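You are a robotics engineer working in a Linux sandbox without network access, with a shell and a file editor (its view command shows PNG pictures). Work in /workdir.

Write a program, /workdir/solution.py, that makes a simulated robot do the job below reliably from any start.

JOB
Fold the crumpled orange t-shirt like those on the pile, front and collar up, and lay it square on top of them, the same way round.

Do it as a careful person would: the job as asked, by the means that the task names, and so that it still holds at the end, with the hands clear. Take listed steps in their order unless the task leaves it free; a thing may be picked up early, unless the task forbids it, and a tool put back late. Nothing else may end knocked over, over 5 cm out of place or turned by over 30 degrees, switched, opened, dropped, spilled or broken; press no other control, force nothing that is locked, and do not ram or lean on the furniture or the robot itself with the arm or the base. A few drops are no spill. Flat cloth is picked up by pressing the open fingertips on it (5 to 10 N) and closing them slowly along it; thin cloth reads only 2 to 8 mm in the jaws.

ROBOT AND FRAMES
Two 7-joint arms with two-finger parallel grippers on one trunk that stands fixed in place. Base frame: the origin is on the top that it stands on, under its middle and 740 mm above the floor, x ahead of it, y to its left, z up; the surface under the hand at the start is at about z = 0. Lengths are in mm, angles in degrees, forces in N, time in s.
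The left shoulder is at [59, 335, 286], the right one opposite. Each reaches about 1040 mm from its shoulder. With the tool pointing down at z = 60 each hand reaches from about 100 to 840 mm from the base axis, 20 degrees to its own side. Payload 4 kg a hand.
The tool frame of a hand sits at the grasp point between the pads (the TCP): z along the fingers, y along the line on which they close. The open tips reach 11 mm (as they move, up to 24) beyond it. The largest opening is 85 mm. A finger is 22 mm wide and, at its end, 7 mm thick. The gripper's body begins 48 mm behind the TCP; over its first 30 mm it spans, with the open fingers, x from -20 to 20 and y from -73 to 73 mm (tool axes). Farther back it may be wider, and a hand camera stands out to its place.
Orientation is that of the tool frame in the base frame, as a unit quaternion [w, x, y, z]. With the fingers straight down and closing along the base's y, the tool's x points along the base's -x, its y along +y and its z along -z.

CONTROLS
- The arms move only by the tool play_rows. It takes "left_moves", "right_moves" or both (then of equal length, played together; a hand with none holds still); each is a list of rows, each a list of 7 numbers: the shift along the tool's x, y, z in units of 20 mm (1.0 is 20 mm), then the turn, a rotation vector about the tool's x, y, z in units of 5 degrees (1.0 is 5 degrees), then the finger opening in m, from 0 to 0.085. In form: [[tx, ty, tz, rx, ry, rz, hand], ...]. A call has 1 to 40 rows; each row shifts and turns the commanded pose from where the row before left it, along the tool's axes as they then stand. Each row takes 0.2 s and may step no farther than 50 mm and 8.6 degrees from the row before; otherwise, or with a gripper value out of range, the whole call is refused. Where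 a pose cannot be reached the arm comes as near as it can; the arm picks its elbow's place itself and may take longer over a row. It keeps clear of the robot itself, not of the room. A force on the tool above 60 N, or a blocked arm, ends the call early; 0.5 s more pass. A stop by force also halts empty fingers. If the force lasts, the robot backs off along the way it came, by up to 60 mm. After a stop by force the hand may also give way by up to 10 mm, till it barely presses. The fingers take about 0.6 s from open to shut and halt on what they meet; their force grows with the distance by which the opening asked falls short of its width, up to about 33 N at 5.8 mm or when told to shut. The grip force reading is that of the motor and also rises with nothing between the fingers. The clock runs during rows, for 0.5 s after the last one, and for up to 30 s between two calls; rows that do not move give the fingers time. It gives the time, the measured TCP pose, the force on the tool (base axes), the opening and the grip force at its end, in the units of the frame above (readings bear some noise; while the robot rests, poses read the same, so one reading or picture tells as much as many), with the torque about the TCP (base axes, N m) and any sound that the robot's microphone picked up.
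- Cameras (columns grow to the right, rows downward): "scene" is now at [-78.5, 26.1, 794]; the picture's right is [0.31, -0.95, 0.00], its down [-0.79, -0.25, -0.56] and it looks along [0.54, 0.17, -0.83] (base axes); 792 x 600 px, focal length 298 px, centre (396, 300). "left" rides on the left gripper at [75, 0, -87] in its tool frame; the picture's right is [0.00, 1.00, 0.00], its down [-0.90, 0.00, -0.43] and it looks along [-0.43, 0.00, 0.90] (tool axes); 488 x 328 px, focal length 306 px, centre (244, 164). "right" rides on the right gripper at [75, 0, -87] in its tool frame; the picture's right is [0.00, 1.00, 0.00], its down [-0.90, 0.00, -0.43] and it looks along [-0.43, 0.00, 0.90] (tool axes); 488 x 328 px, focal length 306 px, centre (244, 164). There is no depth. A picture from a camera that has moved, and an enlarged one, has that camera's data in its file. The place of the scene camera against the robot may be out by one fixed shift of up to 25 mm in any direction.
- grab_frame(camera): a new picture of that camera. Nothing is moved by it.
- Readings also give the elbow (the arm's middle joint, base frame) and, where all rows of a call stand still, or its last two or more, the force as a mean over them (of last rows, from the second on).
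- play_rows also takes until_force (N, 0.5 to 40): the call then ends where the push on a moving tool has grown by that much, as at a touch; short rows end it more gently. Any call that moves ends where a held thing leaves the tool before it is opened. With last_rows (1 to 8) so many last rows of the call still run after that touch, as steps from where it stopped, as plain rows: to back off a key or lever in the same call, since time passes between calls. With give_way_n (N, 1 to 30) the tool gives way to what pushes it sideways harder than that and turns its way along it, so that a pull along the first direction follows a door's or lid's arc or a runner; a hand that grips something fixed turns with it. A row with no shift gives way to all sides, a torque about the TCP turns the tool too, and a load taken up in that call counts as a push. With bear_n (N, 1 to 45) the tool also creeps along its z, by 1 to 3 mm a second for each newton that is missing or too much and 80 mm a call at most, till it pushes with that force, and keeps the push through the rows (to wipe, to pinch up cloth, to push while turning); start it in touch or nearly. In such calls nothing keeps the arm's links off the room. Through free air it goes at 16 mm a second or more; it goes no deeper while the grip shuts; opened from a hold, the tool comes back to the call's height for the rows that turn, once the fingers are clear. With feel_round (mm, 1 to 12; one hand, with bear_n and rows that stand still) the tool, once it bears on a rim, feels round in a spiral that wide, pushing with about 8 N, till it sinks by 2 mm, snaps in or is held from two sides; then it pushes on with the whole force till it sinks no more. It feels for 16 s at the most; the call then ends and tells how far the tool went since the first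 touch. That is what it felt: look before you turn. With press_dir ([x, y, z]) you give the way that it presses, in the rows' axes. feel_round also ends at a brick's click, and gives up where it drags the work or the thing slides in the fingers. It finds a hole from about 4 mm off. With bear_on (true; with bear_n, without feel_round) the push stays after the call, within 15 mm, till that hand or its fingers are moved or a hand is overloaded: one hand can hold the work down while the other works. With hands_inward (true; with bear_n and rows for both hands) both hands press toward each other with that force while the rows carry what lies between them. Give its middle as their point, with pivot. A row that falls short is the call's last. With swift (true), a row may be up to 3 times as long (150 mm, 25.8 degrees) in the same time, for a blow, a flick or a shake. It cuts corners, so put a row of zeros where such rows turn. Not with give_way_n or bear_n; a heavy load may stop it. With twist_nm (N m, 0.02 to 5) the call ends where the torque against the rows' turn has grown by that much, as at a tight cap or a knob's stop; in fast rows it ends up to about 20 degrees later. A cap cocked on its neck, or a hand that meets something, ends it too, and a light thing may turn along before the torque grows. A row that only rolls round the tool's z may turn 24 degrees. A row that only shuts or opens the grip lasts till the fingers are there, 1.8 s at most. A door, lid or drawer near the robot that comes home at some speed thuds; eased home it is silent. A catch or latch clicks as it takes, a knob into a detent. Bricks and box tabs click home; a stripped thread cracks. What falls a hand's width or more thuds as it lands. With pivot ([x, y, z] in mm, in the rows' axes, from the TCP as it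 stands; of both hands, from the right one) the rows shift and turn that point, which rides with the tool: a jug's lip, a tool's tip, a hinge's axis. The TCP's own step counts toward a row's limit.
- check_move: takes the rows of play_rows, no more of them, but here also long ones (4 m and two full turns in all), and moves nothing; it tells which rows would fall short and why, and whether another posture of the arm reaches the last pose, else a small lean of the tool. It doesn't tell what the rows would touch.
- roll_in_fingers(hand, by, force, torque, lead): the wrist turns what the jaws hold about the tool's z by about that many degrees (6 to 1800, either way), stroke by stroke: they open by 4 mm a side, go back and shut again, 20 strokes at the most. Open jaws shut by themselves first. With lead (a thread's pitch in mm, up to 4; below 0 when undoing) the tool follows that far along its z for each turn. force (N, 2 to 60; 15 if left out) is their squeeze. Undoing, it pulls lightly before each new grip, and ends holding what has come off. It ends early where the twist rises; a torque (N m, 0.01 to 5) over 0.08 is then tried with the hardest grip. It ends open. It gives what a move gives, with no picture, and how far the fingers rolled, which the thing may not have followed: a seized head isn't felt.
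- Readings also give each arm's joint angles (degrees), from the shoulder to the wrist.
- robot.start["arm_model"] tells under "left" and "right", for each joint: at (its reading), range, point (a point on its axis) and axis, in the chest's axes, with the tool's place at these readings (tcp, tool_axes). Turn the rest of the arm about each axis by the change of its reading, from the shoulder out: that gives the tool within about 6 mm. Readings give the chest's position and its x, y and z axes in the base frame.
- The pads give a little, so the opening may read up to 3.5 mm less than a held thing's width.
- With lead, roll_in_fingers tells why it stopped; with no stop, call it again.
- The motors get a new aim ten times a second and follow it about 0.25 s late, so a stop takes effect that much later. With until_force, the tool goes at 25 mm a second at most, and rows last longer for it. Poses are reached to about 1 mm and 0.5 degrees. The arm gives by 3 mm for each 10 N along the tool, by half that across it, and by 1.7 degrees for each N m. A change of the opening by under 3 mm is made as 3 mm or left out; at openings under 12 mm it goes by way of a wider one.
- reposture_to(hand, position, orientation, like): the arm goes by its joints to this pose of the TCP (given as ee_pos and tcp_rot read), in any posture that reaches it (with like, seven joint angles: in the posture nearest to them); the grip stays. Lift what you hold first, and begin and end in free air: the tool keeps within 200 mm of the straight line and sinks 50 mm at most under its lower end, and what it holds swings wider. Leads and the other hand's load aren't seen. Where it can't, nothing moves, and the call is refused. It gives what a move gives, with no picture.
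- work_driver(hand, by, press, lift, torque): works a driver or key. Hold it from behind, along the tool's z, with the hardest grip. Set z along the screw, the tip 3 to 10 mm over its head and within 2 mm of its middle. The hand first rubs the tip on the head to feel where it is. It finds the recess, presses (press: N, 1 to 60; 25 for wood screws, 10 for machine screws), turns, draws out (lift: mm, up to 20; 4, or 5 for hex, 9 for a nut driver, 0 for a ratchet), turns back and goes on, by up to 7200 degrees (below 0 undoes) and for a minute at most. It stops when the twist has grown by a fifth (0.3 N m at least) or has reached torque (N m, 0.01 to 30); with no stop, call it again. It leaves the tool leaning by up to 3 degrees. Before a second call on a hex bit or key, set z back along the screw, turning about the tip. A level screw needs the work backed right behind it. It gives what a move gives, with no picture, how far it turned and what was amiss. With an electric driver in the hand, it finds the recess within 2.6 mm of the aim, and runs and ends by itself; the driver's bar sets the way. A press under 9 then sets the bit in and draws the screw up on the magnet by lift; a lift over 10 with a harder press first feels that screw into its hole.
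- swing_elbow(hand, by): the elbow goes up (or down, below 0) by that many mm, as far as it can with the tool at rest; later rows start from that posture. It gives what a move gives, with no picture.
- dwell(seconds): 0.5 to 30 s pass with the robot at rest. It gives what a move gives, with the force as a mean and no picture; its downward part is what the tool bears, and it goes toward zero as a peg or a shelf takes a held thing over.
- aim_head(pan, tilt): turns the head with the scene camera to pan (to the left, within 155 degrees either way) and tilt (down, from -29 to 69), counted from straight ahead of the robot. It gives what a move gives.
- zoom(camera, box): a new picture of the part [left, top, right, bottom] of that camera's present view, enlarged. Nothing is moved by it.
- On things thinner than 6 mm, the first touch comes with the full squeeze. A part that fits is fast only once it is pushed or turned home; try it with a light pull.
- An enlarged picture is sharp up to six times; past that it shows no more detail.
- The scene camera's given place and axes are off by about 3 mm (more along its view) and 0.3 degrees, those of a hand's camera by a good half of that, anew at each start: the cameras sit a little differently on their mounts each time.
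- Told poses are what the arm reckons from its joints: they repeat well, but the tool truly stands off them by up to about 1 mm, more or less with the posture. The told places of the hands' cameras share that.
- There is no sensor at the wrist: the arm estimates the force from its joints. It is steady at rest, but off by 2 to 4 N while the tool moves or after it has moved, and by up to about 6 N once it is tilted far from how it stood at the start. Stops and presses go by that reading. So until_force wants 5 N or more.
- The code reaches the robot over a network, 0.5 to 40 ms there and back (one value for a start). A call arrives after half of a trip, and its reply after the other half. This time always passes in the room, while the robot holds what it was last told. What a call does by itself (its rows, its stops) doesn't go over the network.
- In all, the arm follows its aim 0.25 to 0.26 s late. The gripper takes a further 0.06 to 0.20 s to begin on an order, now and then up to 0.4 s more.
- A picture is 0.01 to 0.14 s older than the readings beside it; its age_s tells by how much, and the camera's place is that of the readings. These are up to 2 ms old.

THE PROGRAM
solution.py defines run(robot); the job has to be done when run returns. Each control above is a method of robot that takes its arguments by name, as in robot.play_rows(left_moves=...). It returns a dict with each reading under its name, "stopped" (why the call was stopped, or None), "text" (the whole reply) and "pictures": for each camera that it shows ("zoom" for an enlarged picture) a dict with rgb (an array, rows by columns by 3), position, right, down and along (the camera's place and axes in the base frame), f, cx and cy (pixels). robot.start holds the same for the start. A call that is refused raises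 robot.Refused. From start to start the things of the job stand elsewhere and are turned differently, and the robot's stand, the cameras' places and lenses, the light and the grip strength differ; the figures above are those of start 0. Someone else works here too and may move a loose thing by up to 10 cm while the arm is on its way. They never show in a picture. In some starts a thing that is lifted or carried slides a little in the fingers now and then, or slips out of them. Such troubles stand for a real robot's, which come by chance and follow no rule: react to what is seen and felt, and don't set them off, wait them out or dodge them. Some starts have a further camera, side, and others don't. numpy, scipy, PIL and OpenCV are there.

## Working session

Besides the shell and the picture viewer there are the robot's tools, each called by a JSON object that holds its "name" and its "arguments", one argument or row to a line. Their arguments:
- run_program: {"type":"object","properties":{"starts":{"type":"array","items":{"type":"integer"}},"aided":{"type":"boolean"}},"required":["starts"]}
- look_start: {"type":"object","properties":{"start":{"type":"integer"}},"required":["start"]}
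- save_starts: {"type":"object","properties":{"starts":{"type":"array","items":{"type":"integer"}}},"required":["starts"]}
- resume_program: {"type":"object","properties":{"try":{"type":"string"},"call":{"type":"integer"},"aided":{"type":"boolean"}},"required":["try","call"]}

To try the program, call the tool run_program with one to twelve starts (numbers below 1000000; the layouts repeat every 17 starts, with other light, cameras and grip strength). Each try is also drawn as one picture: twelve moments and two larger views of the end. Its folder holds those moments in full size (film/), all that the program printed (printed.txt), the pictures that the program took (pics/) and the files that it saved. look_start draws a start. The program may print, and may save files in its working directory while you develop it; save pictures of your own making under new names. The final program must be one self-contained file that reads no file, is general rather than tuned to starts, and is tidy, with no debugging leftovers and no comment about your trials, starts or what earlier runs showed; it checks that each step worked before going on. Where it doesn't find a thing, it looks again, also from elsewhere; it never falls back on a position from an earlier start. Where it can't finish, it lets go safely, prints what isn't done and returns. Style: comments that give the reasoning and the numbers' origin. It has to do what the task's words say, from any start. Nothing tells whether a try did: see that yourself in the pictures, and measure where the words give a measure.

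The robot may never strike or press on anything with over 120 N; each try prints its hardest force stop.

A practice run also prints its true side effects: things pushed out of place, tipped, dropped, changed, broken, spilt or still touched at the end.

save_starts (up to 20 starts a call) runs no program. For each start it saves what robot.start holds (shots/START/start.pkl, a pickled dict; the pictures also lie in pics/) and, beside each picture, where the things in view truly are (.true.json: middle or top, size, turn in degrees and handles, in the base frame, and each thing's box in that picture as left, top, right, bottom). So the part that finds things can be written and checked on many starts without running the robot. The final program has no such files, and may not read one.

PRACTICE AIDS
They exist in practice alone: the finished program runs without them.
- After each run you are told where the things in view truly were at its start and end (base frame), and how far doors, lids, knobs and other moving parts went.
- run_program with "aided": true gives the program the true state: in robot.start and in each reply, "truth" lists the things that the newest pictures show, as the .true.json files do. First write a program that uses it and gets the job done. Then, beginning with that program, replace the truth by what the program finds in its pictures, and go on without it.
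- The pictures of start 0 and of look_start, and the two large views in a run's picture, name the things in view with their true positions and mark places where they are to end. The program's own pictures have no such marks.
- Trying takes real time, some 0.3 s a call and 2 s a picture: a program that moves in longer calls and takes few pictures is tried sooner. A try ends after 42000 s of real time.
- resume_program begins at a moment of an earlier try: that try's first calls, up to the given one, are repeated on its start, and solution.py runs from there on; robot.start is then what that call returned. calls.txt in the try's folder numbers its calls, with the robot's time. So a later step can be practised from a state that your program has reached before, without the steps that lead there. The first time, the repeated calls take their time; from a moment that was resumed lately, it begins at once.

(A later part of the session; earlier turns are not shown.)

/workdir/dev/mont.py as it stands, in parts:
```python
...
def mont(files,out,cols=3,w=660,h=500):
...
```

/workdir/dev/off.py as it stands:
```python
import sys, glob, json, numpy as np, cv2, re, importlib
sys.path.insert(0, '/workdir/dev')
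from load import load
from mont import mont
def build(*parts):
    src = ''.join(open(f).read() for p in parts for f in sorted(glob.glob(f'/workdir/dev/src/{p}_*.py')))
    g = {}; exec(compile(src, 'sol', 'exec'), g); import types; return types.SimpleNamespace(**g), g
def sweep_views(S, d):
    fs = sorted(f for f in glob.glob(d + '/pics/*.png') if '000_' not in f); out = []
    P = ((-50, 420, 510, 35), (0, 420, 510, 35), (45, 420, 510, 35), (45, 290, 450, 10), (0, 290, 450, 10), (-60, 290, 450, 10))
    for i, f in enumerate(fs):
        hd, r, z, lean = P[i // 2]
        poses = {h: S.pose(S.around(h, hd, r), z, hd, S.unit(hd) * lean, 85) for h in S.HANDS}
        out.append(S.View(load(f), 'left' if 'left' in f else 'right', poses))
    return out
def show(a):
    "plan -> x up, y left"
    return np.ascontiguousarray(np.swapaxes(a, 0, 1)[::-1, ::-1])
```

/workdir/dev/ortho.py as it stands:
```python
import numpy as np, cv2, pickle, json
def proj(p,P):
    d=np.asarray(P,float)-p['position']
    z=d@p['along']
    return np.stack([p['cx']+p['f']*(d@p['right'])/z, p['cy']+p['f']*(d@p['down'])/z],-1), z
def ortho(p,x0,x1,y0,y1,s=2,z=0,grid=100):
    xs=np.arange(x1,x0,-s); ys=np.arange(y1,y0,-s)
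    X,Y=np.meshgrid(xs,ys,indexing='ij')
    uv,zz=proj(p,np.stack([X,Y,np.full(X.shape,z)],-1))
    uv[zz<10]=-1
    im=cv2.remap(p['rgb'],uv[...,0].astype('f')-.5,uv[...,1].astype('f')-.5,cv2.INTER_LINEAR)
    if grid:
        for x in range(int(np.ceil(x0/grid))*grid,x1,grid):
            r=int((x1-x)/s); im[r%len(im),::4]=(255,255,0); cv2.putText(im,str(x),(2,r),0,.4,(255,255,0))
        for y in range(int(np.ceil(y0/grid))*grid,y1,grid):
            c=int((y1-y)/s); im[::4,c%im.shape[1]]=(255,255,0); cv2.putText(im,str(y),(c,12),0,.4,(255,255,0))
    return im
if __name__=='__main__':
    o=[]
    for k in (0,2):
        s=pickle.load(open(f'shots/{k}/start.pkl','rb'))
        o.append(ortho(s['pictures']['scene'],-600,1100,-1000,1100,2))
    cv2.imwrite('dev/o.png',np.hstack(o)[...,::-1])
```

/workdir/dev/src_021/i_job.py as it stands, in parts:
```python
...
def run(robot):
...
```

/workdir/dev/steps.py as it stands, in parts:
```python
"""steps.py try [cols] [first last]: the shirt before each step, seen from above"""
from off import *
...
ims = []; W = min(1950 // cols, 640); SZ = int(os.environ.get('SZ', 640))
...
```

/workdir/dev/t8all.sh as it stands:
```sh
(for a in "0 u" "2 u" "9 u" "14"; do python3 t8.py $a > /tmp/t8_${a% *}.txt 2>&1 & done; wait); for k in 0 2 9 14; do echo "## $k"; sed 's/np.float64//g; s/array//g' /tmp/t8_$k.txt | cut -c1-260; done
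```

View /workdir/dev/m.png

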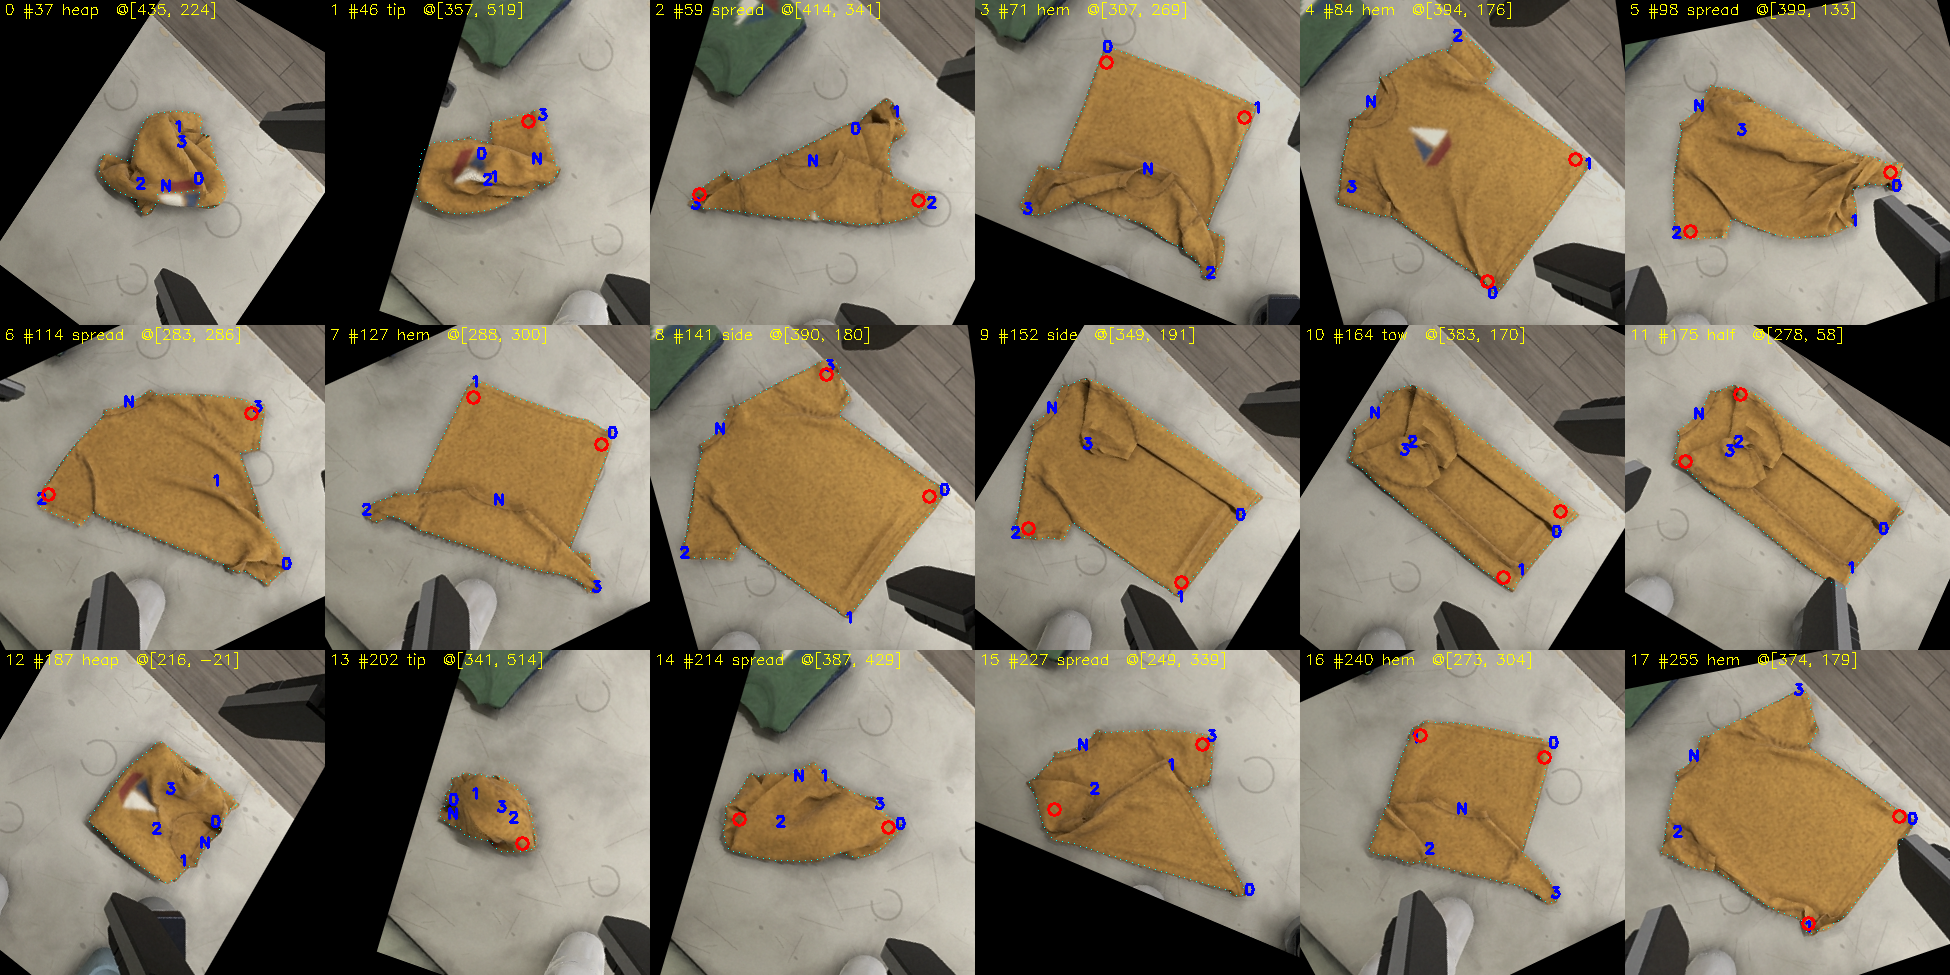

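```bash
cd /workdir; grep -h -E "Trying|letting" runs/021_start*/log.txt | cut -c1-250 | sort | uniq -c; echo; sed -n 1,60p runs/021_start9/log.txt | cut -c1-260 | head -40
```

```text
      5 Trying again: a move ended early: a hand fell short
      1 Trying again: a move ended early: stopped in row 17 (right hand): the held thing left the tool; the commanded pose is now the measured one
      3 Trying again: a move ended early: stopped in row 31 (left hand): the arm was blocked; the commanded pose is now the measured one
      1 Trying again: a move ended early: stopped in row 33 (left hand): the arm was blocked; the commanded pose is now the measured one
      1 Trying again: a move ended early: stopped in row 4 (left hand): the force on the tool passed its limit at 71 N (the readings are from after the stop); the commanded pose is now the measured one
      2 Trying again: a move ended early: stopped in row 5 (left hand): the arm was blocked; the commanded pose is now the measured one
      1 Trying again: a move ended early: stopped in row 6 (left hand): the arm was blocked; the commanded pose is now the measured one
      6 Trying again: a move ended early: stopped in row 7 (left hand): the arm was blocked (forearm on something outside); the commanded pose is now the measured one
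      1 Trying again: a move ended early: stopped in row 7 (left hand): the arm was blocked; the commanded pose is now the measured one
      1 Trying again: a move ended early: stopped in row 7 (right hand): the arm was blocked (hand on something outside); the commanded pose is now the measured one
      7 Trying again: no free way for the hands
      7 while letting go: a move ended early: a hand fell short
      2 while letting go: a move ended early: stopped in row 1 (left hand): the arm was blocked; the commanded pose is now the measured one

#1 [1s t=1.7 cpu0.0] sweep5  [306,110,342] F[0,0,1] o85.2 g0 q[40,7,4,93,-5,86,144] | [373,-440,340] F[-1,1,0] o85.2 g0 q[20,13,65,95,-22,91,-133]
#2 [7s t=9.7 cpu0.0] straighten0  [392,176,450] F[0,-1,2] o85.2 g0 q[23,-11,-1,95,-1,70,1] | [373,-440,340] F[-1,1,0] o85.2 g0 q[20,13,65,95,-22,91,-133]
#3 [13s t=17.1 cpu0.0] straighten0  [392,176,450] F[0,-1,2] o85.2 g0 q[23,-11,-1,95,-1,70,1] | [406,-448,450] F[0,0,-1] o85.2 g0 q[-17,-11,2,95,0,71,0]
#4 [15s t=19.2 cpu0.0] sweep8  [326,13,519] F[-1,1,3] o85.2 g0 q[34,-9,-12,86,-4,69,4] | [326,-647,519] F[0,0,-1] o85.2 g0 q[-29,-10,16,87,6,69,-5]
#5 pic left cpu0.0 own [[134, -32, 1], [62, -115, 1], [197, -128, 1], [85, -96, 11]] neck [177.0, -83.0, 2.0] open 0.22 top 68.0
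#6 pic right cpu0.0 own [[134, -32, 1], [62, -115, 1], [197, -128, 1], [85, -96, 11]] neck [177.0, -83.0, 2.0] open 0.22 top 68.0
#7 [18s t=21.6 cpu0.2] sweep11 stopped in row 7 (left hand): the arm was blocked (forearm on something outside); the commanded pose is now the measured [421,128,519] F[-1,1,2] o85.2 g0 q[26,7,-3,61,0,98,0] | [427,-519,519] F[0,1,0] o85.2 g0 q[-20,6,9,62,0,98,1
Trying again: a move ended early: stopped in row 7 (left hand): the arm was blocked (forearm on something outside); the commanded pose is now the measured one
#8 [18s t=22.4 cpu0.0] let_go1  [421,127,519] F[-1,0,2] o85.2 g0 q[26,7,-3,62,0,98,0] | [427,-519,519] F[0,1,0] o85.2 g0 q[-20,6,9,62,0,98,1]
#9 [19s t=23.1 cpu0.0] let_go1  [421,127,519] F[-1,0,2] o85.2 g0 q[26,7,-3,62,0,98,0] | [427,-519,519] F[0,1,0] o85.2 g0 q[-20,6,9,62,0,98,1]
#10 [20s t=24.7 cpu0.0] sweep5  [348,168,341] F[0,0,0] o85.2 g0 q[25,6,-3,94,-1,84,1] | [354,-482,341] F[1,2,0] o85.2 g0 q[-19,6,8,94,0,84,0]
#11 [21s t=26.2 cpu0.0] straighten0  [391,176,450] F[1,0,1] o85.2 g0 q[22,-11,-2,95,-1,71,1] | [354,-482,340] F[1,1,0] o85.2 g0 q[-19,6,8,94,0,84,0]
#12 [23s t=27.6 cpu0.0] straighten0  [391,176,450] F[1,0,1] o85.2 g0 q[22,-11,-2,95,-1,71,1] | [391,-484,450] F[-1,0,-1] o85.2 g0 q[-24,-11,1,95,0,71,0]
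#13 [24s t=29.6 cpu0.0] sweep7  [326,13,520] F[-1,1,4] o85.2 g0 q[32,-10,-14,86,-5,68,5] | [325,-647,518] F[0,0,0] o85.2 g0 q[-34,-10,13,87,4,68,-4]
#14 pic left cpu0.0 own [[134, -32, 1], [62, -115, 1], [197, -128, 1], [85, -96, 11]] neck [177.0, -83.0, 2.0] open 0.22 top 68.0
#15 pic right cpu0.0 own [[134, -32, 1], [62, -115, 1], [197, -128, 1], [85, -96, 11]] neck [177.0, -83.0, 2.0] open 0.22 top 68.0
#16 [27s t=32.4 cpu0.0] sweep11 stopped in row 7 (left hand): the arm was blocked (forearm on something outside); the commanded pose is now the measured [422,132,520] F[-1,0,2] o85.2 g0 q[24,6,-5,62,-1,98,0] | [418,-520,509] F[-1,1,0] o85.2 g0 q[-24,5,4,66,0,9
Trying again: a move ended early: stopped in row 7 (left hand): the arm was blocked (forearm on something outside); the commanded pose is now the measured one
#17 [27s t=33.1 cpu0.0] let_go1  [421,132,520] F[-1,0,1] o85.2 g0 q[24,6,-5,62,-1,98,0] | [418,-520,509] F[-1,1,0] o85.2 g0 q[-24,5,4,66,0,96,1]
#18 [28s t=33.9 cpu0.0] let_go1  [421,132,520] F[-1,0,1] o85.2 g0 q[24,6,-5,62,-1,98,0] | [418,-522,510] F[-1,0,0] o85.2 g0 q[-29,8,7,62,-9,101,6]
#19 [29s t=35.5 cpu0.0] sweep5  [350,171,342] F[1,1,2] o85.2 g0 q[22,6,-5,94,-1,84,1] | [352,-486,340] F[-1,-1,0] o85.2 g0 q[-28,9,6,92,-6,88,8]
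#20 [30s t=37.0 cpu0.0] straighten0  [391,176,450] F[0,1,1] o85.2 g0 q[24,-11,-1,95,0,71,0] | [352,-487,340] F[-1,-1,0] o85.2 g0 q[-28,9,6,92,-6,88,8]
#21 [31s t=38.7 cpu0.0] straighten0  [392,176,450] F[0,1,1] o85.2 g0 q[24,-11,-1,95,0,71,0] | [391,-484,450] F[0,0,1] o85.2 g0 q[-23,-11,1,95,0,71,0]
#22 [33s t=40.6 cpu0.0] sweep7  [325,13,519] F[-2,0,2] o85.2 g0 q[33,-10,-12,86,-5,68,4] | [325,-647,519] F[-1,1,0] o85.2 g0 q[-33,-10,13,87,5,69,-4]
#23 pic left cpu0.0 own [[134, -32, 1], [62, -115, 1], [197, -128, 1], [85, -96, 11]] neck [177.0, -83.0, 2.0] open 0.22 top 68.0
#24 pic right cpu0.0 own [[134, -32, 1], [62, -115, 1], [197, -128, 1], [85, -96, 11]] neck [177.0, -83.0, 2.0] open 0.22 top 68.0
#25 [35s t=42.5 cpu0.0] sweep11 stopped in row 6 (left hand): the arm was blocked; the commanded pose is now the measured one [418,121,521] F[-1,-1,2] o85.2 g0 q[26,7,-4,61,-2,98,1] | [421,-540,520] F[0,0,-1] o85.2 g0 q[-24,7,6,62,1,98,0]
Trying again: a move ended early: stopped in row 6 (left hand): the arm was blocked; the commanded pose is now the measured one
#26 [35s t=43.3 cpu0.0] let_go1  [418,121,521] F[0,0,2] o85.2 g0 q[26,7,-4,61,-1,98,1] | [421,-540,520] F[-1,0,0] o85.2 g0 q[-24,7,6,62,1,98,0]
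#27 [36s t=44.0 cpu0.0] let_go1  [418,121,521] F[0,0,2] o85.2 g0 q[26,7,-4,61,-1,98,1] | [421,-540,520] F[0,0,0] o85.2 g0 q[-24,7,6,62,1,98,0]
#28 [37s t=45.7 cpu0.0] sweep5  [345,163,341] F[0,1,0] o85.2 g0 q[24,6,-4,94,-2,84,3] | [345,-495,341] F[-2,1,0] o85.2 g0 q[-23,5,6,95,2,84,-2]
#29 [38s t=47.2 cpu0.0] straighten0  [391,176,451] F[-1,0,2] o85.2 g0 q[24,-11,-1,95,0,71,0] | [345,-495,341] F[-2,1,0] o85.2 g0 q[-23,6,6,95,2,84,-2]
#30 [39s t=48.7 cpu0.0] straighten0  [391,176,450] F[-1,0,2] o85.2 g0 q[24,-11,-1,95,0,71,0] | [392,-484,450] F[0,1,0] o85.2 g0 q[-24,-11,1,95,0,71,0]
#31 [41s t=50.7 cpu0.0] sweep7  [326,13,519] F[-1,0,3] o85.2 g0 q[33,-10,-13,86,-4,68,4] | [325,-647,518] F[-1,0,0] o85.2 g0 q[-34,-10,13,87,4,68,-3]
#32 pic left cpu0.0 own [[134, -32, 1], [62, -115, 1], [197, -128, 1], [85, -96, 11]] neck [177.0, -83.0, 2.0] open 0.22 top 68.0
#33 pic right cpu0.0 own [[134, -32, 1], [62, -115, 1], [197, -128, 1], [85, -96, 11]] neck [177.0, -83.0, 2.0] open 0.22 top 68.0
#34 [43s t=53.5 cpu0.0] sweep11 stopped in row 7 (left hand): the arm was blocked (forearm on something outside); the commanded pose is now the measured [422,130,518] F[0,0,2] o85.2 g0 q[25,7,-4,62,0,98,0] | [414,-527,512] F[0,1,-1] o85.2 g0 q[-25,5,5,65,0,96,
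Trying again: a move ended early: stopped in row 7 (left hand): the arm was blocked (forearm on something outside); the commanded pose is now the measured one
#35 [44s t=54.2 cpu0.0] let_go1  [422,130,518] F[0,0,2] o85.2 g0 q[25,7,-4,62,0,98,0] | [414,-527,512] F[0,1,-1] o85.2 g0 q[-25,5,5,65,0,96,1]
#36 [44s t=55.1 cpu0.0] let_go1  [422,130,518] F[0,0,2] o85.2 g0 q[25,7,-4,62,0,98,0] | [414,-528,512] F[0,0,1] o85.2 g0 q[-29,8,7,61,-9,102,5]
```

```bash
cd /workdir; for k in 5 14; do grep -B4 -A3 -m1 "Trying" runs/021_start$k/log.txt | cut -c1-300; echo; done; grep "^#" runs/019_start9/log.txt | head -14 | cut -c1-200; ls runs/ | tr '\n' ' '
```

```text
#15 [32s t=42.3 cpu0.0] straighten0  [353,622,520] F[0,0,1] o85.2 g0 q[-42,-10,2,86,0,68,0] | [353,-38,518] F[-1,0,0] o85.2 g0 q[45,-10,0,86,0,68,0]
#16 pic left cpu0.0 own [[331, 154, 1], [435, 187, 1], [327, 269, 1], [406, 183, 11]] neck [321.0, 220.0, 2.0] open 0.22 top 68.0
#17 pic right cpu0.0 own [[331, 154, 1], [435, 187, 1], [327, 269, 1], [406, 183, 11]] neck [321.0, 220.0, 2.0] open 0.22 top 68.0
#18 [34s t=43.8 cpu0.0] sweep6 stopped in row 5 (left hand): the arm was blocked; the commanded pose is now the measured one [328,597,503] F[-1,2,0] o85.2 g0 q[-43,1,6,71,-5,95,4] | [327,-63,502] F[-2,1,-2] o85.2 g0 q[46,1,-3,71,5,95,-3]
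Trying again: a move ended early: stopped in row 5 (left hand): the arm was blocked; the commanded pose is now the measured one
#19 [35s t=45.3 cpu0.0] let_go1  [327,597,503] F[-1,2,0] o85.2 g0 q[-43,1,7,71,-5,95,4] | [327,-63,502] F[-2,1,-2] o85.2 g0 q[46,1,-3,71,5,95,-3]
#20 [35s t=46.0 cpu0.0] let_go1 stopped in row 1 (left hand): the arm was blocked; the commanded pose is now the measured one [327,596,502] F[-1,1,0] o85.2 g0 q[-43,1,7,71,-6,96,4] | [328,-64,501] F[-1,2,0] o85.2 g0 q[46,1,-4,71,6,95,-3]
while letting go: a move ended early: stopped in row 1 (left hand): the arm was blocked; the commanded pose is now the measured one

#15 [31s t=42.4 cpu0.0] straighten0  [354,623,519] F[-1,-1,2] o85.2 g0 q[-41,-10,3,86,1,68,-1] | [352,-37,519] F[1,2,2] o85.2 g0 q[45,-10,0,86,0,68,0]
#16 pic left cpu0.0 own [[310, 127, 1], [412, 168, 1], [298, 241, 1], [383, 161, 11]] neck [295.0, 192.0, 2.0] open 0.22 top 68.0
#17 pic right cpu0.0 own [[310, 127, 1], [412, 168, 1], [298, 241, 1], [383, 161, 11]] neck [295.0, 192.0, 2.0] open 0.22 top 68.0
#18 [33s t=43.9 cpu0.0] sweep6 stopped in row 5 (left hand): the arm was blocked; the commanded pose is now the measured one [328,598,503] F[1,1,1] o85.2 g0 q[-42,1,8,71,-5,95,3] | [329,-62,503] F[0,2,1] o85.2 g0 q[43,1,2,71,-5,95,3]
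Trying again: a move ended early: stopped in row 5 (left hand): the arm was blocked; the commanded pose is now the measured one
#19 [33s t=44.6 cpu0.0] let_go1  [328,598,503] F[1,1,1] o85.2 g0 q[-42,1,8,70,-5,96,3] | [328,-63,504] F[0,1,0] o85.2 g0 q[43,1,2,71,-5,95,3]
#20 [34s t=45.4 cpu0.0] let_go1 stopped in row 1 (left hand): the arm was blocked; the commanded pose is now the measured one [326,598,503] F[2,1,0] o85.2 g0 q[-42,2,8,70,-5,96,3] | [327,-62,503] F[0,3,0] o85.2 g0 q[43,2,3,70,-5,96,4]
while letting go: a move ended early: stopped in row 1 (left hand): the arm was blocked; the commanded pose is now the measured one

#1 [2s t=2.3 cpu0.0] sweep5  [306,110,341] F[-1,0,1] o85.2 g0 q[44,3,3,97,0,80,139] | [371,-438,341] F[-1,1,0] o85.2 g0 q[37,-4,64,103,-8,75,-151]
#2 [6s t=10.8 cpu0.0] straighten0  [391,176,450] F[0,0,2] o85.2 g0 q[27,-11,1,95,0,71,0] | [371,-438,341] F[-1,1,0] o85.2 g0 q[37,-4,64,103,-8,75,-151]
#3 [12s t=19.1 cpu0.0] straighten0  [391,176,450] F[0,0,2] o85.2 g0 q[27,-11,1,95,0,71,0] | [406,-448,450] F[-1,1,0] o85.2 g0 q[-18,-11,1,95,0,71,0]
#4 [13s t=21.4 cpu0.0] sweep5  [325,14,520] F[-1,1,3] o85.2 g0 q[36,-10,-10,86,-4,69,3] | [327,-645,520] F[0,-1,0] o85.2 g0 q[-29,-11,15,87,6,68,-5]
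#5 pic left cpu0.0 own [[134, -32, 1], [62, -115, 1], [197, -128, 1], [85, -96, 11]] neck [177.0, -83.0, 2.0] open 0.22 top 68.0
#6 pic right cpu0.0 own [[134, -32, 1], [62, -115, 1], [197, -128, 1], [85, -96, 11]] neck [177.0, -83.0, 2.0] open 0.22 top 68.0
#7 [16s t=24.4 cpu0.0] sweep8  [476,328,519] F[0,0,1] o85.2 g0 q[14,-10,11,87,4,68,-3] | [473,-332,520] F[-2,0,0] o85.2 g0 q[-8,-9,-6,86,-3,69,2]
#8 pic left cpu0.0 own [[134, -32, 1], [62, -115, 1], [197, -128, 1], [85, -96, 11]] neck [177.0, -83.0, 2.0] open 0.22 top 68.0
#9 pic right cpu0.0 own [[134, -32, 1], [62, -115, 1], [197, -128, 1], [85, -96, 11]] neck [177.0, -83.0, 2.0] open 0.22 top 68.0
#10 [19s t=27.4 cpu0.0] sweep8  [352,623,519] F[2,0,0] o85.2 g0 q[-6,-12,29,87,12,69,-10] | [351,-38,519] F[-1,0,0] o85.2 g0 q[8,-10,-26,86,-11,69,10]
#11 pic left cpu0.0 own [[134, -32, 1], [62, -115, 1], [197, -128, 1], [85, -96, 11]] neck [177.0, -83.0, 2.0] open 0.22 top 68.0
#12 pic right cpu0.0 own [[134, -32, 1], [62, -115, 1], [197, -128, 1], [85, -96, 11]] neck [177.0, -83.0, 2.0] open 0.22 top 68.0
#13 [21s t=29.9 cpu0.0] sweep4  [263,534,461] F[0,0,1] o85.2 g0 q[-6,-13,28,89,8,93,-10] | [264,-126,460] F[-1,1,0] o85.2 g0 q[8,-11,-27,87,-6,93,9]
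#14 pic left cpu0.0 own [[134, -32, 1], [62, -115, 1], [197, -128, 1], [85, -96, 11]] neck [177.0, -83.0, 2.0] open 0.22 top 68.0
002_start1 003_start0 004_start0 004_start3 004_start6 005_start0 005_start2 009_start11 009_start2 009_start26 009_start28 009_start36 009_start43 009_start45 009_start53 009_start9 010_start11 011_start11 012_start11 013_start11 014_start11 015_start11 016_start11 017_start11 018_start0 018_start11 018_start14 018_start19 018_start2 018_start21 018_start26 018_start29 018_start3 018_start43 018_start6 018_start9 019_start0 019_start14 019_start19 019_start2 019_start21 019_start29 019_start3 019_start5 019_start6 019_start9 020_start2 020_start9 021_start0 021_start1 021_start11 021_start14 021_start19 021_start2 021_start21 021_start29 021_start3 021_start5 021_start6 021_start9 
```

View /workdir/runs/021_start9/film.png

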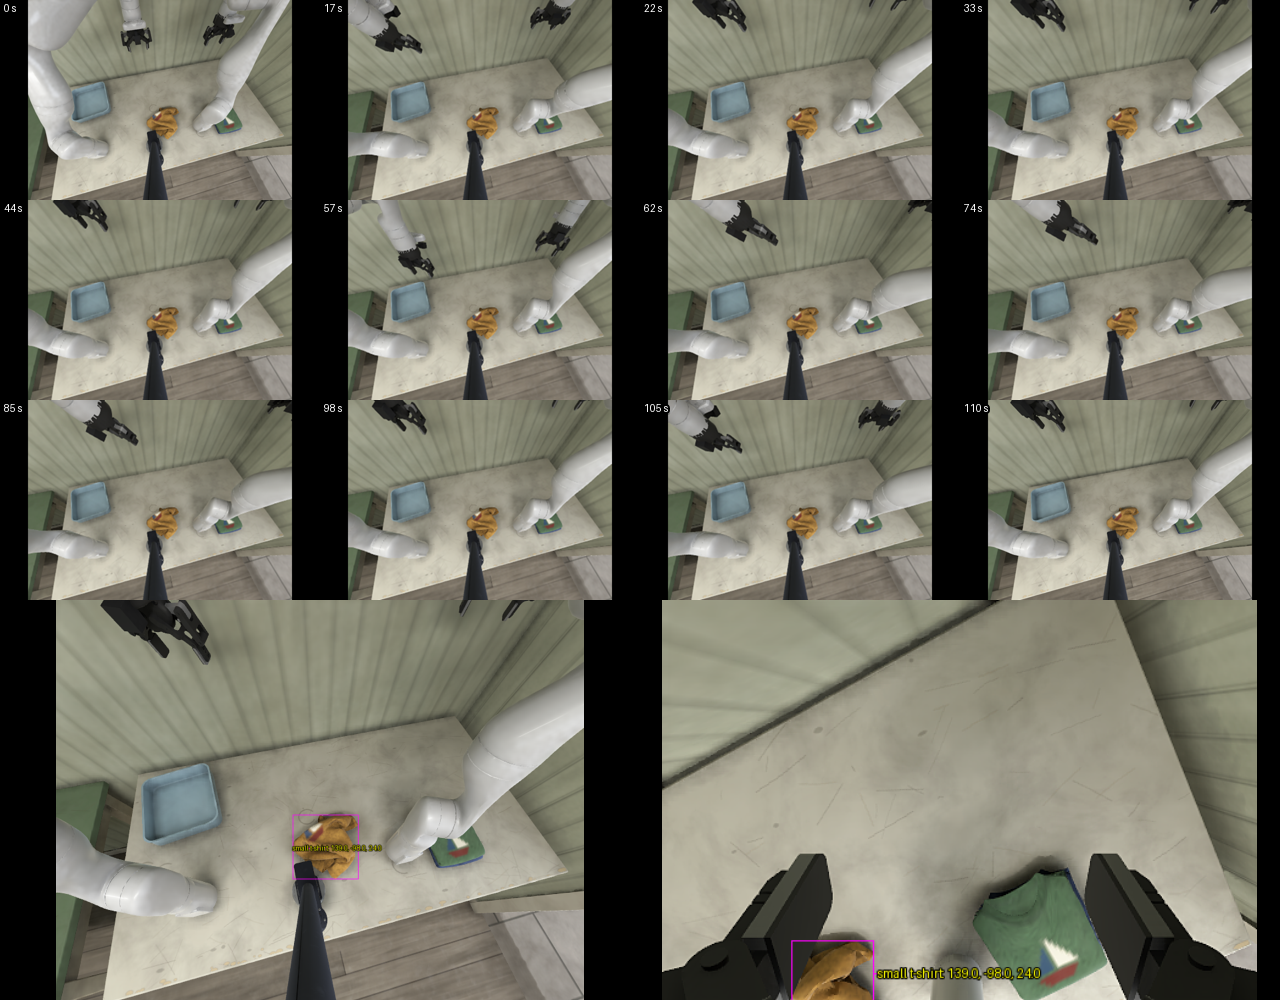

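```bash
cd /workdir; for k in 0 1 14 21 29 3 11 19 2 5 6; do echo "## $k"; grep -E "^-- do|squared|   fit|find_pile|^pile|height_at|neat|handy" runs/021_start$k/log.txt | sed 's/np.float64//g; s/array//g' | awk '/side/{f=1} /heap/{if(f)print; f=0} f||/^pile/' | cut -c1-150; done
```

```text
## 0
pile {'frame': ([653., 483.,  48.]), 'size': ([185., 223.]), 'top': (41.60047999520004)}
-- do ['side'] t=296.1 rating 3.7
   squared [([349., 209., -28.]), ([277., 416.]), (50.0)]
   fit [([259.,  17., -36.]), np.float32(9.0)]
-- do ['side'] t=314.6 rating 1.0
   squared [([392., 182., -39.]), ([202., 430.]), (17.0)]
-- do ['tow'] t=333.4 rating 2.2
   squared [([290.,  67., -38.]), ([203., 434.]), (17.0)]
-- do ['half'] t=350.9 rating 1.4
   squared [([216., -20., -38.]), ([218., 215.]), (14.0)] print
   fit [([ 190., -135.,  -39.]), np.float32(212.0)] print
-- do ['heap'] t=371.0 rating 0.4
## 1
pile {'frame': ([653., 480.,  45.]), 'size': ([186., 225.]), 'top': (36.90043198920027)}
-- do ['side'] t=225.4 rating 0.0
   squared [([346., 231., -25.]), ([267., 420.]), (38.0)]
   fit [([276.,  32., -29.]), np.float32(7.0)]
-- do ['side'] t=244.4 rating 1.4
   squared [([380., 213., -30.]), ([206., 428.]), (13.0)]
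   fit [([322.,  -0., -30.]), np.float32(17.0)]
-- do ['heap'] t=263.4 rating 0.4
## 14
pile {'frame': ([616., 445.,  47.]), 'size': ([187., 227.]), 'top': (38.100815985312266)}
-- do ['side'] t=371.3 rating 0.0
   squared [([323., 211., -31.]), ([270., 421.]), (36.0)]
   fit [([234.,  19., -34.]), np.float32(10.0)]
-- do ['side'] t=389.8 rating 1.1
   squared [([351., 192., -35.]), ([203., 429.]), (18.0)]
-- do ['tow'] t=407.8 rating 3.5
   squared [([277.,  89., -34.]), ([203., 428.]), (19.0)]
-- do ['half'] t=435.9 rating 2.4
   squared [([218.,  -1., -40.]), ([227., 213.]), (22.0)] print
   fit [([ 197., -118.,  -35.]), np.float32(210.0)] print
-- do ['heap'] t=461.5 rating 0.5
## 21
pile {'frame': ([653., 482.,  47.]), 'size': ([188., 226.]), 'top': (38.40004799975999)}
-- do ['side'] t=378.9 rating 0.1
   squared [([316., 208., -29.]), ([277., 410.]), (54.0)]
   fit [([226.,  16., -35.]), np.float32(4.0)]
-- do ['side'] t=397.7 rating 2.4
   squared [([352., 183., -37.]), ([208., 424.]), (13.0)]
   fit [([271., -20., -36.]), np.float32(15.0)]
-- do ['heap'] t=416.9 rating 0.4
## 29
pile {'frame': ([654., 477.,  47.]), 'size': ([185., 224.]), 'top': (37.800239998559995)}
-- do ['side'] t=172.1 rating 0.0
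   squared [([346., 214., -30.]), ([274., 421.]), (45.0)]
   fit [([255.,  21., -35.]), np.float32(11.0)]
-- do ['side'] t=190.9 rating 1.0
   squared [([392., 185., -40.]), ([201., 431.]), (17.0)]
-- do ['tow'] t=209.2 rating 2.4
   squared [([295.,  59., -43.]), ([204., 428.]), (15.0)]
-- do ['half'] t=229.0 rating 1.4
   squared [([213., -27., -42.]), ([214., 215.]), (16.0)] print
   fit [([ 175., -139.,  -45.]), np.float32(207.0)] print
-- do ['heap'] t=251.5 rating 0.4
## 3
pile {'frame': ([656., 480.,  48.]), 'size': ([183., 223.]), 'top': (40.800239997840016)}
-- do ['side'] t=214.9 rating 0.0
   squared [([355., 213., -34.]), ([262., 419.]), (38.0)]
   fit [([260.,  25., -35.]), np.float32(6.0)]
-- do ['side'] t=233.4 rating 1.0
   squared [([380., 195., -36.]), ([203., 427.]), (17.0)]
-- do ['tow'] t=252.7 rating 2.3
   squared [([290.,  79., -34.]), ([205., 426.]), (18.0)]
   fit [([ 222., -131.,  -34.]), np.float32(20.0)]
-- do ['heap'] t=278.6 rating 0.4
## 11
pile {'frame': ([ 127., -553.,  -90.]), 'size': ([184., 220.]), 'top': (40.28920252142737)}
-- do ['side'] t=335.0 rating 1.8
   squared [([403., -80., 171.]), ([261., 409.]), (24.0)]
   fit [([408., 129., 170.]), np.float32(8.0)]
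-- do ['side'] t=353.4 rating 0.1
   squared [([371., -72., 167.]), ([207., 410.]), (20.0)]
   fit [([365., 142., 167.]), np.float32(15.0)]
-- do ['heap'] t=373.4 rating 0.1
## 19
pile {'frame': ([ 125., -558.,  -90.]), 'size': ([186., 220.]), 'top': (41.38413609031385)}
-- do ['side'] t=207.8 rating 1.9
   squared [([425., -72., 176.]), ([262., 421.]), (26.0)]
   fit [([416., 139., 173.]), np.float32(6.0)]
-- do ['side'] t=227.2 rating 0.6
   squared [([388., -67., 171.]), ([184., 424.]), (14.0)]
-- do ['half'] t=244.4 rating 0.4
   squared [([402.,  43., 171.]), ([203., 208.]), (15.0)] print
   find_pile {'frame': ([ 126., -555.,  -88.]), 'size': ([187., 226.]), 'top': (41.38413609031385)}
   find_pile {'frame': ([ 241., -527.,  -78.]), 'size': ([189., 222.]), 'top': (41.38413609031385)}
-- do ['stack'] t=281.9 rating 2.2
   squared [([ 242., -532.,  -78.]), ([195., 209.]), (10.0)] print
   neat True
   squared [([ 241., -532.,  -78.]), ([196., 208.]), (10.0)] print
   squared [([ 125., -558.,  -77.]), ([195., 213.]), (11.0)] print
## 2
pile {'frame': ([ 128., -555.,  -88.]), 'size': ([185., 220.]), 'top': (41.79742204520962)}
-- do ['side'] t=206.5 rating 2.4
   squared [([413., -61., 175.]), ([263., 421.]), (23.0)]
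   fit [([410., 149., 172.]), np.float32(7.0)]
-- do ['side'] t=226.3 rating 0.1
   squared [([383., -58., 171.]), ([199., 428.]), (12.0)]
-- do ['half'] t=244.7 rating 0.2
   squared [([407.,  58., 172.]), ([200., 214.]), (9.0)] print
   find_pile {'frame': ([ 130., -557.,  -88.]), 'size': ([187., 222.]), 'top': (41.79742204520962)}
   find_pile {'frame': ([ 246., -529.,  -79.]), 'size': ([187., 221.]), 'top': (41.79742204520962)}
-- do ['stack'] t=286.7 rating 3.7
   squared [([406.,  57., 172.]), ([203., 218.]), (8.0)] print
   find_pile {'frame': ([ 251., -529.,  -78.]), 'size': ([186., 222.]), 'top': (41.79742204520962)}
-- do ['stack'] t=310.6 rating 3.5
   squared [([406.,  57., 172.]), ([204., 217.]), (8.0)] print
   find_pile {'frame': ([ 250., -529.,  -78.]), 'size': ([186., 223.]), 'top': (41.79742204520962)}
-- do ['stack'] t=336.8 rating 3.5
-- do ['heap'] t=354.6 rating 0.1
## 5
pile {'frame': ([655., 482.,  47.]), 'size': ([185., 223.]), 'top': (39.90019199750403)}
-- do ['side'] t=352.8 rating 0.1
   squared [([278., 229., -22.]), ([262., 414.]), (31.0)]
   fit [([220.,  25., -26.]), np.float32(6.0)]
-- do ['side'] t=374.6 rating 3.6
   squared [([315., 213., -27.]), ([185., 423.]), (12.0)]
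-- do ['tow'] t=392.3 rating 3.3
   squared [([236.,  72., -27.]), ([190., 425.]), (12.0)]
-- do ['half'] t=412.7 rating 5.6
   squared [([186., -32., -27.]), ([195., 211.]), (17.0)] print
   find_pile {'frame': ([656., 483.,  47.]), 'size': ([185., 223.]), 'top': (39.90019199750403)}
-- do ['stack'] t=442.3 rating 9.3
-- do ['heap'] t=518.0 rating 0.7
## 6
pile {'frame': ([656., 479.,  47.]), 'size': ([189., 226.]), 'top': (38.400047999952)}
-- do ['side'] t=233.9 rating 0.0
   squared [([340., 247., -23.]), ([268., 419.]), (26.0)]
   fit [([276.,  47., -27.]), np.float32(6.0)]
-- do ['side'] t=254.2 rating 1.0
   squared [([371., 231., -26.]), ([198., 424.]), (13.0)]
-- do ['tow'] t=272.6 rating 2.3
   squared [([266.,  26., -25.]), ([199., 422.]), (12.0)]
-- do ['half'] t=297.4 rating 3.0
   squared [([218., -80., -24.]), ([203., 210.]), (10.0)] print
   find_pile {'frame': ([658., 480.,  48.]), 'size': ([187., 226.]), 'top': (38.400047999952)}
-- do ['stack'] t=320.8 rating 5.4
```

```bash
cd /workdir/dev; cat > pick.py <<'EOF'
"""pick.py run 'k:i k:i ...' [cols]: chosen tiles of steps.py from several tries"""
import sys, subprocess, cv2, numpy as np, os
from mont import mont
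cols = int(sys.argv[3]) if len(sys.argv) > 3 else 4; ims = []
for w in sys.argv[2].split():
    k, i = w.split(':'); subprocess.run(['python3', 'steps.py', f'{sys.argv[1]}_start{k}', str(cols), i, i])
    im = cv2.imread('m.png'); W = im.shape[0]; im = im[:, :W].copy(); cv2.putText(im, 'start ' + k, (4, W - 6), 0, .5, (0, 255, 255), 1); ims.append(im)
mont(ims, 'm.png', cols, W, W)
EOF
cat mont.py; for k in 1 14 21 29 3 6 5 2 19 11; do echo -n "$k: "; grep -E "^== step" ../runs/021_start$k/log.txt | sed -E "s/.*'([a-z]*)'\]$/\1/" | awk '{printf "%d:%s ", NR-1, $0}'; echo; done
```

```text
import sys,cv2,numpy as np,os
def mont(files,out,cols=3,w=660,h=500):
    rows=(len(files)+cols-1)//cols
    M=np.zeros((rows*h,cols*w,3),np.uint8)
    for i,f in enumerate(files):
        im=cv2.imread(f) if isinstance(f,str) else f
        s=min(w/im.shape[1],h/im.shape[0]); im=cv2.resize(im,None,fx=s,fy=s,interpolation=cv2.INTER_AREA if s<1 else cv2.INTER_CUBIC)[:h,:w].copy()
        if isinstance(f,str): cv2.putText(im,os.path.basename(f),(4,16),0,.5,(0,255,255),1)
        M[i//cols*h:i//cols*h+im.shape[0],i%cols*w:i%cols*w+im.shape[1]]=im
    cv2.imwrite(out,M)
if __name__=='__main__':
    c=int(sys.argv[1]); w=int(sys.argv[2])
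    mont(sys.argv[3:],'/workdir/dev/m.png',c,w,int(w*.76))
1: 0:drop 1:heap 2:tip 3:spread 4:spread 5:hem 6:side 7:side 8:heap 9:tip 10:spread 11:drop 12:heap 13:tip 14:spread 15:spread 
14: 0:drop 1:heap 2:tip 3:spread 4:spread 5:hem 6:hem 7:spread 8:spread 9:hem 10:side 11:side 12:tow 13:half 14:heap 15:tip 
21: 0:drop 1:heap 2:tip 3:spread 4:spread 5:spread 6:drop 7:heap 8:tip 9:spread 10:spread 11:hem 12:side 13:side 14:heap 15:tip 16:spread 
29: 0:drop 1:heap 2:tip 3:spread 4:hem 5:side 6:side 7:tow 8:half 9:heap 10:tip 11:spread 12:spread 13:spread 14:hem 15:drop 16:heap 17:tip 18:spread 
3: 0:drop 1:heap 2:tip 3:spread 4:spread 5:hem 6:side 7:side 8:tow 9:heap 10:tip 11:spread 12:spread 13:heap 14:tip 15:spread 16:spread 
6: 0:drop 1:heap 2:tip 3:spread 4:spread 5:hem 6:hem 7:side 8:side 9:tow 10:half 11:drop 12:drop 13:drop 14:drop 15:drop 16:drop 
5: 0:drop 1:heap 2:tip 3:spread 4:spread 5:hem 6:hem 7:spread 8:hem 9:side 10:side 11:tow 12:half 13:drop 14:drop 
2: 0:drop 1:heap 2:tip 3:spread 4:spread 5:hem 6:side 7:side 8:half 9:half 10:half 11:half 12:heap 13:tip 14:spread 15:hem 16:drop 
19: 0:drop 1:heap 2:tip 3:spread 4:spread 5:hem 6:side 7:side 8:half 9:stack 
11: 0:drop 1:heap 2:tip 3:spread 4:spread 5:hem 6:drop 7:hem 8:spread 9:turn 10:hem 11:side 12:side 13:heap 14:tip 15:spread 16:spread 17:hem 
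```

```bash
cd /workdir/dev; SZ=520 python3 pick.py 021 "29:5 29:6 29:7 29:8 14:10 14:11 14:12 14:13 19:6 19:7 19:8 6:10" 4
```

```text
(no output)
```

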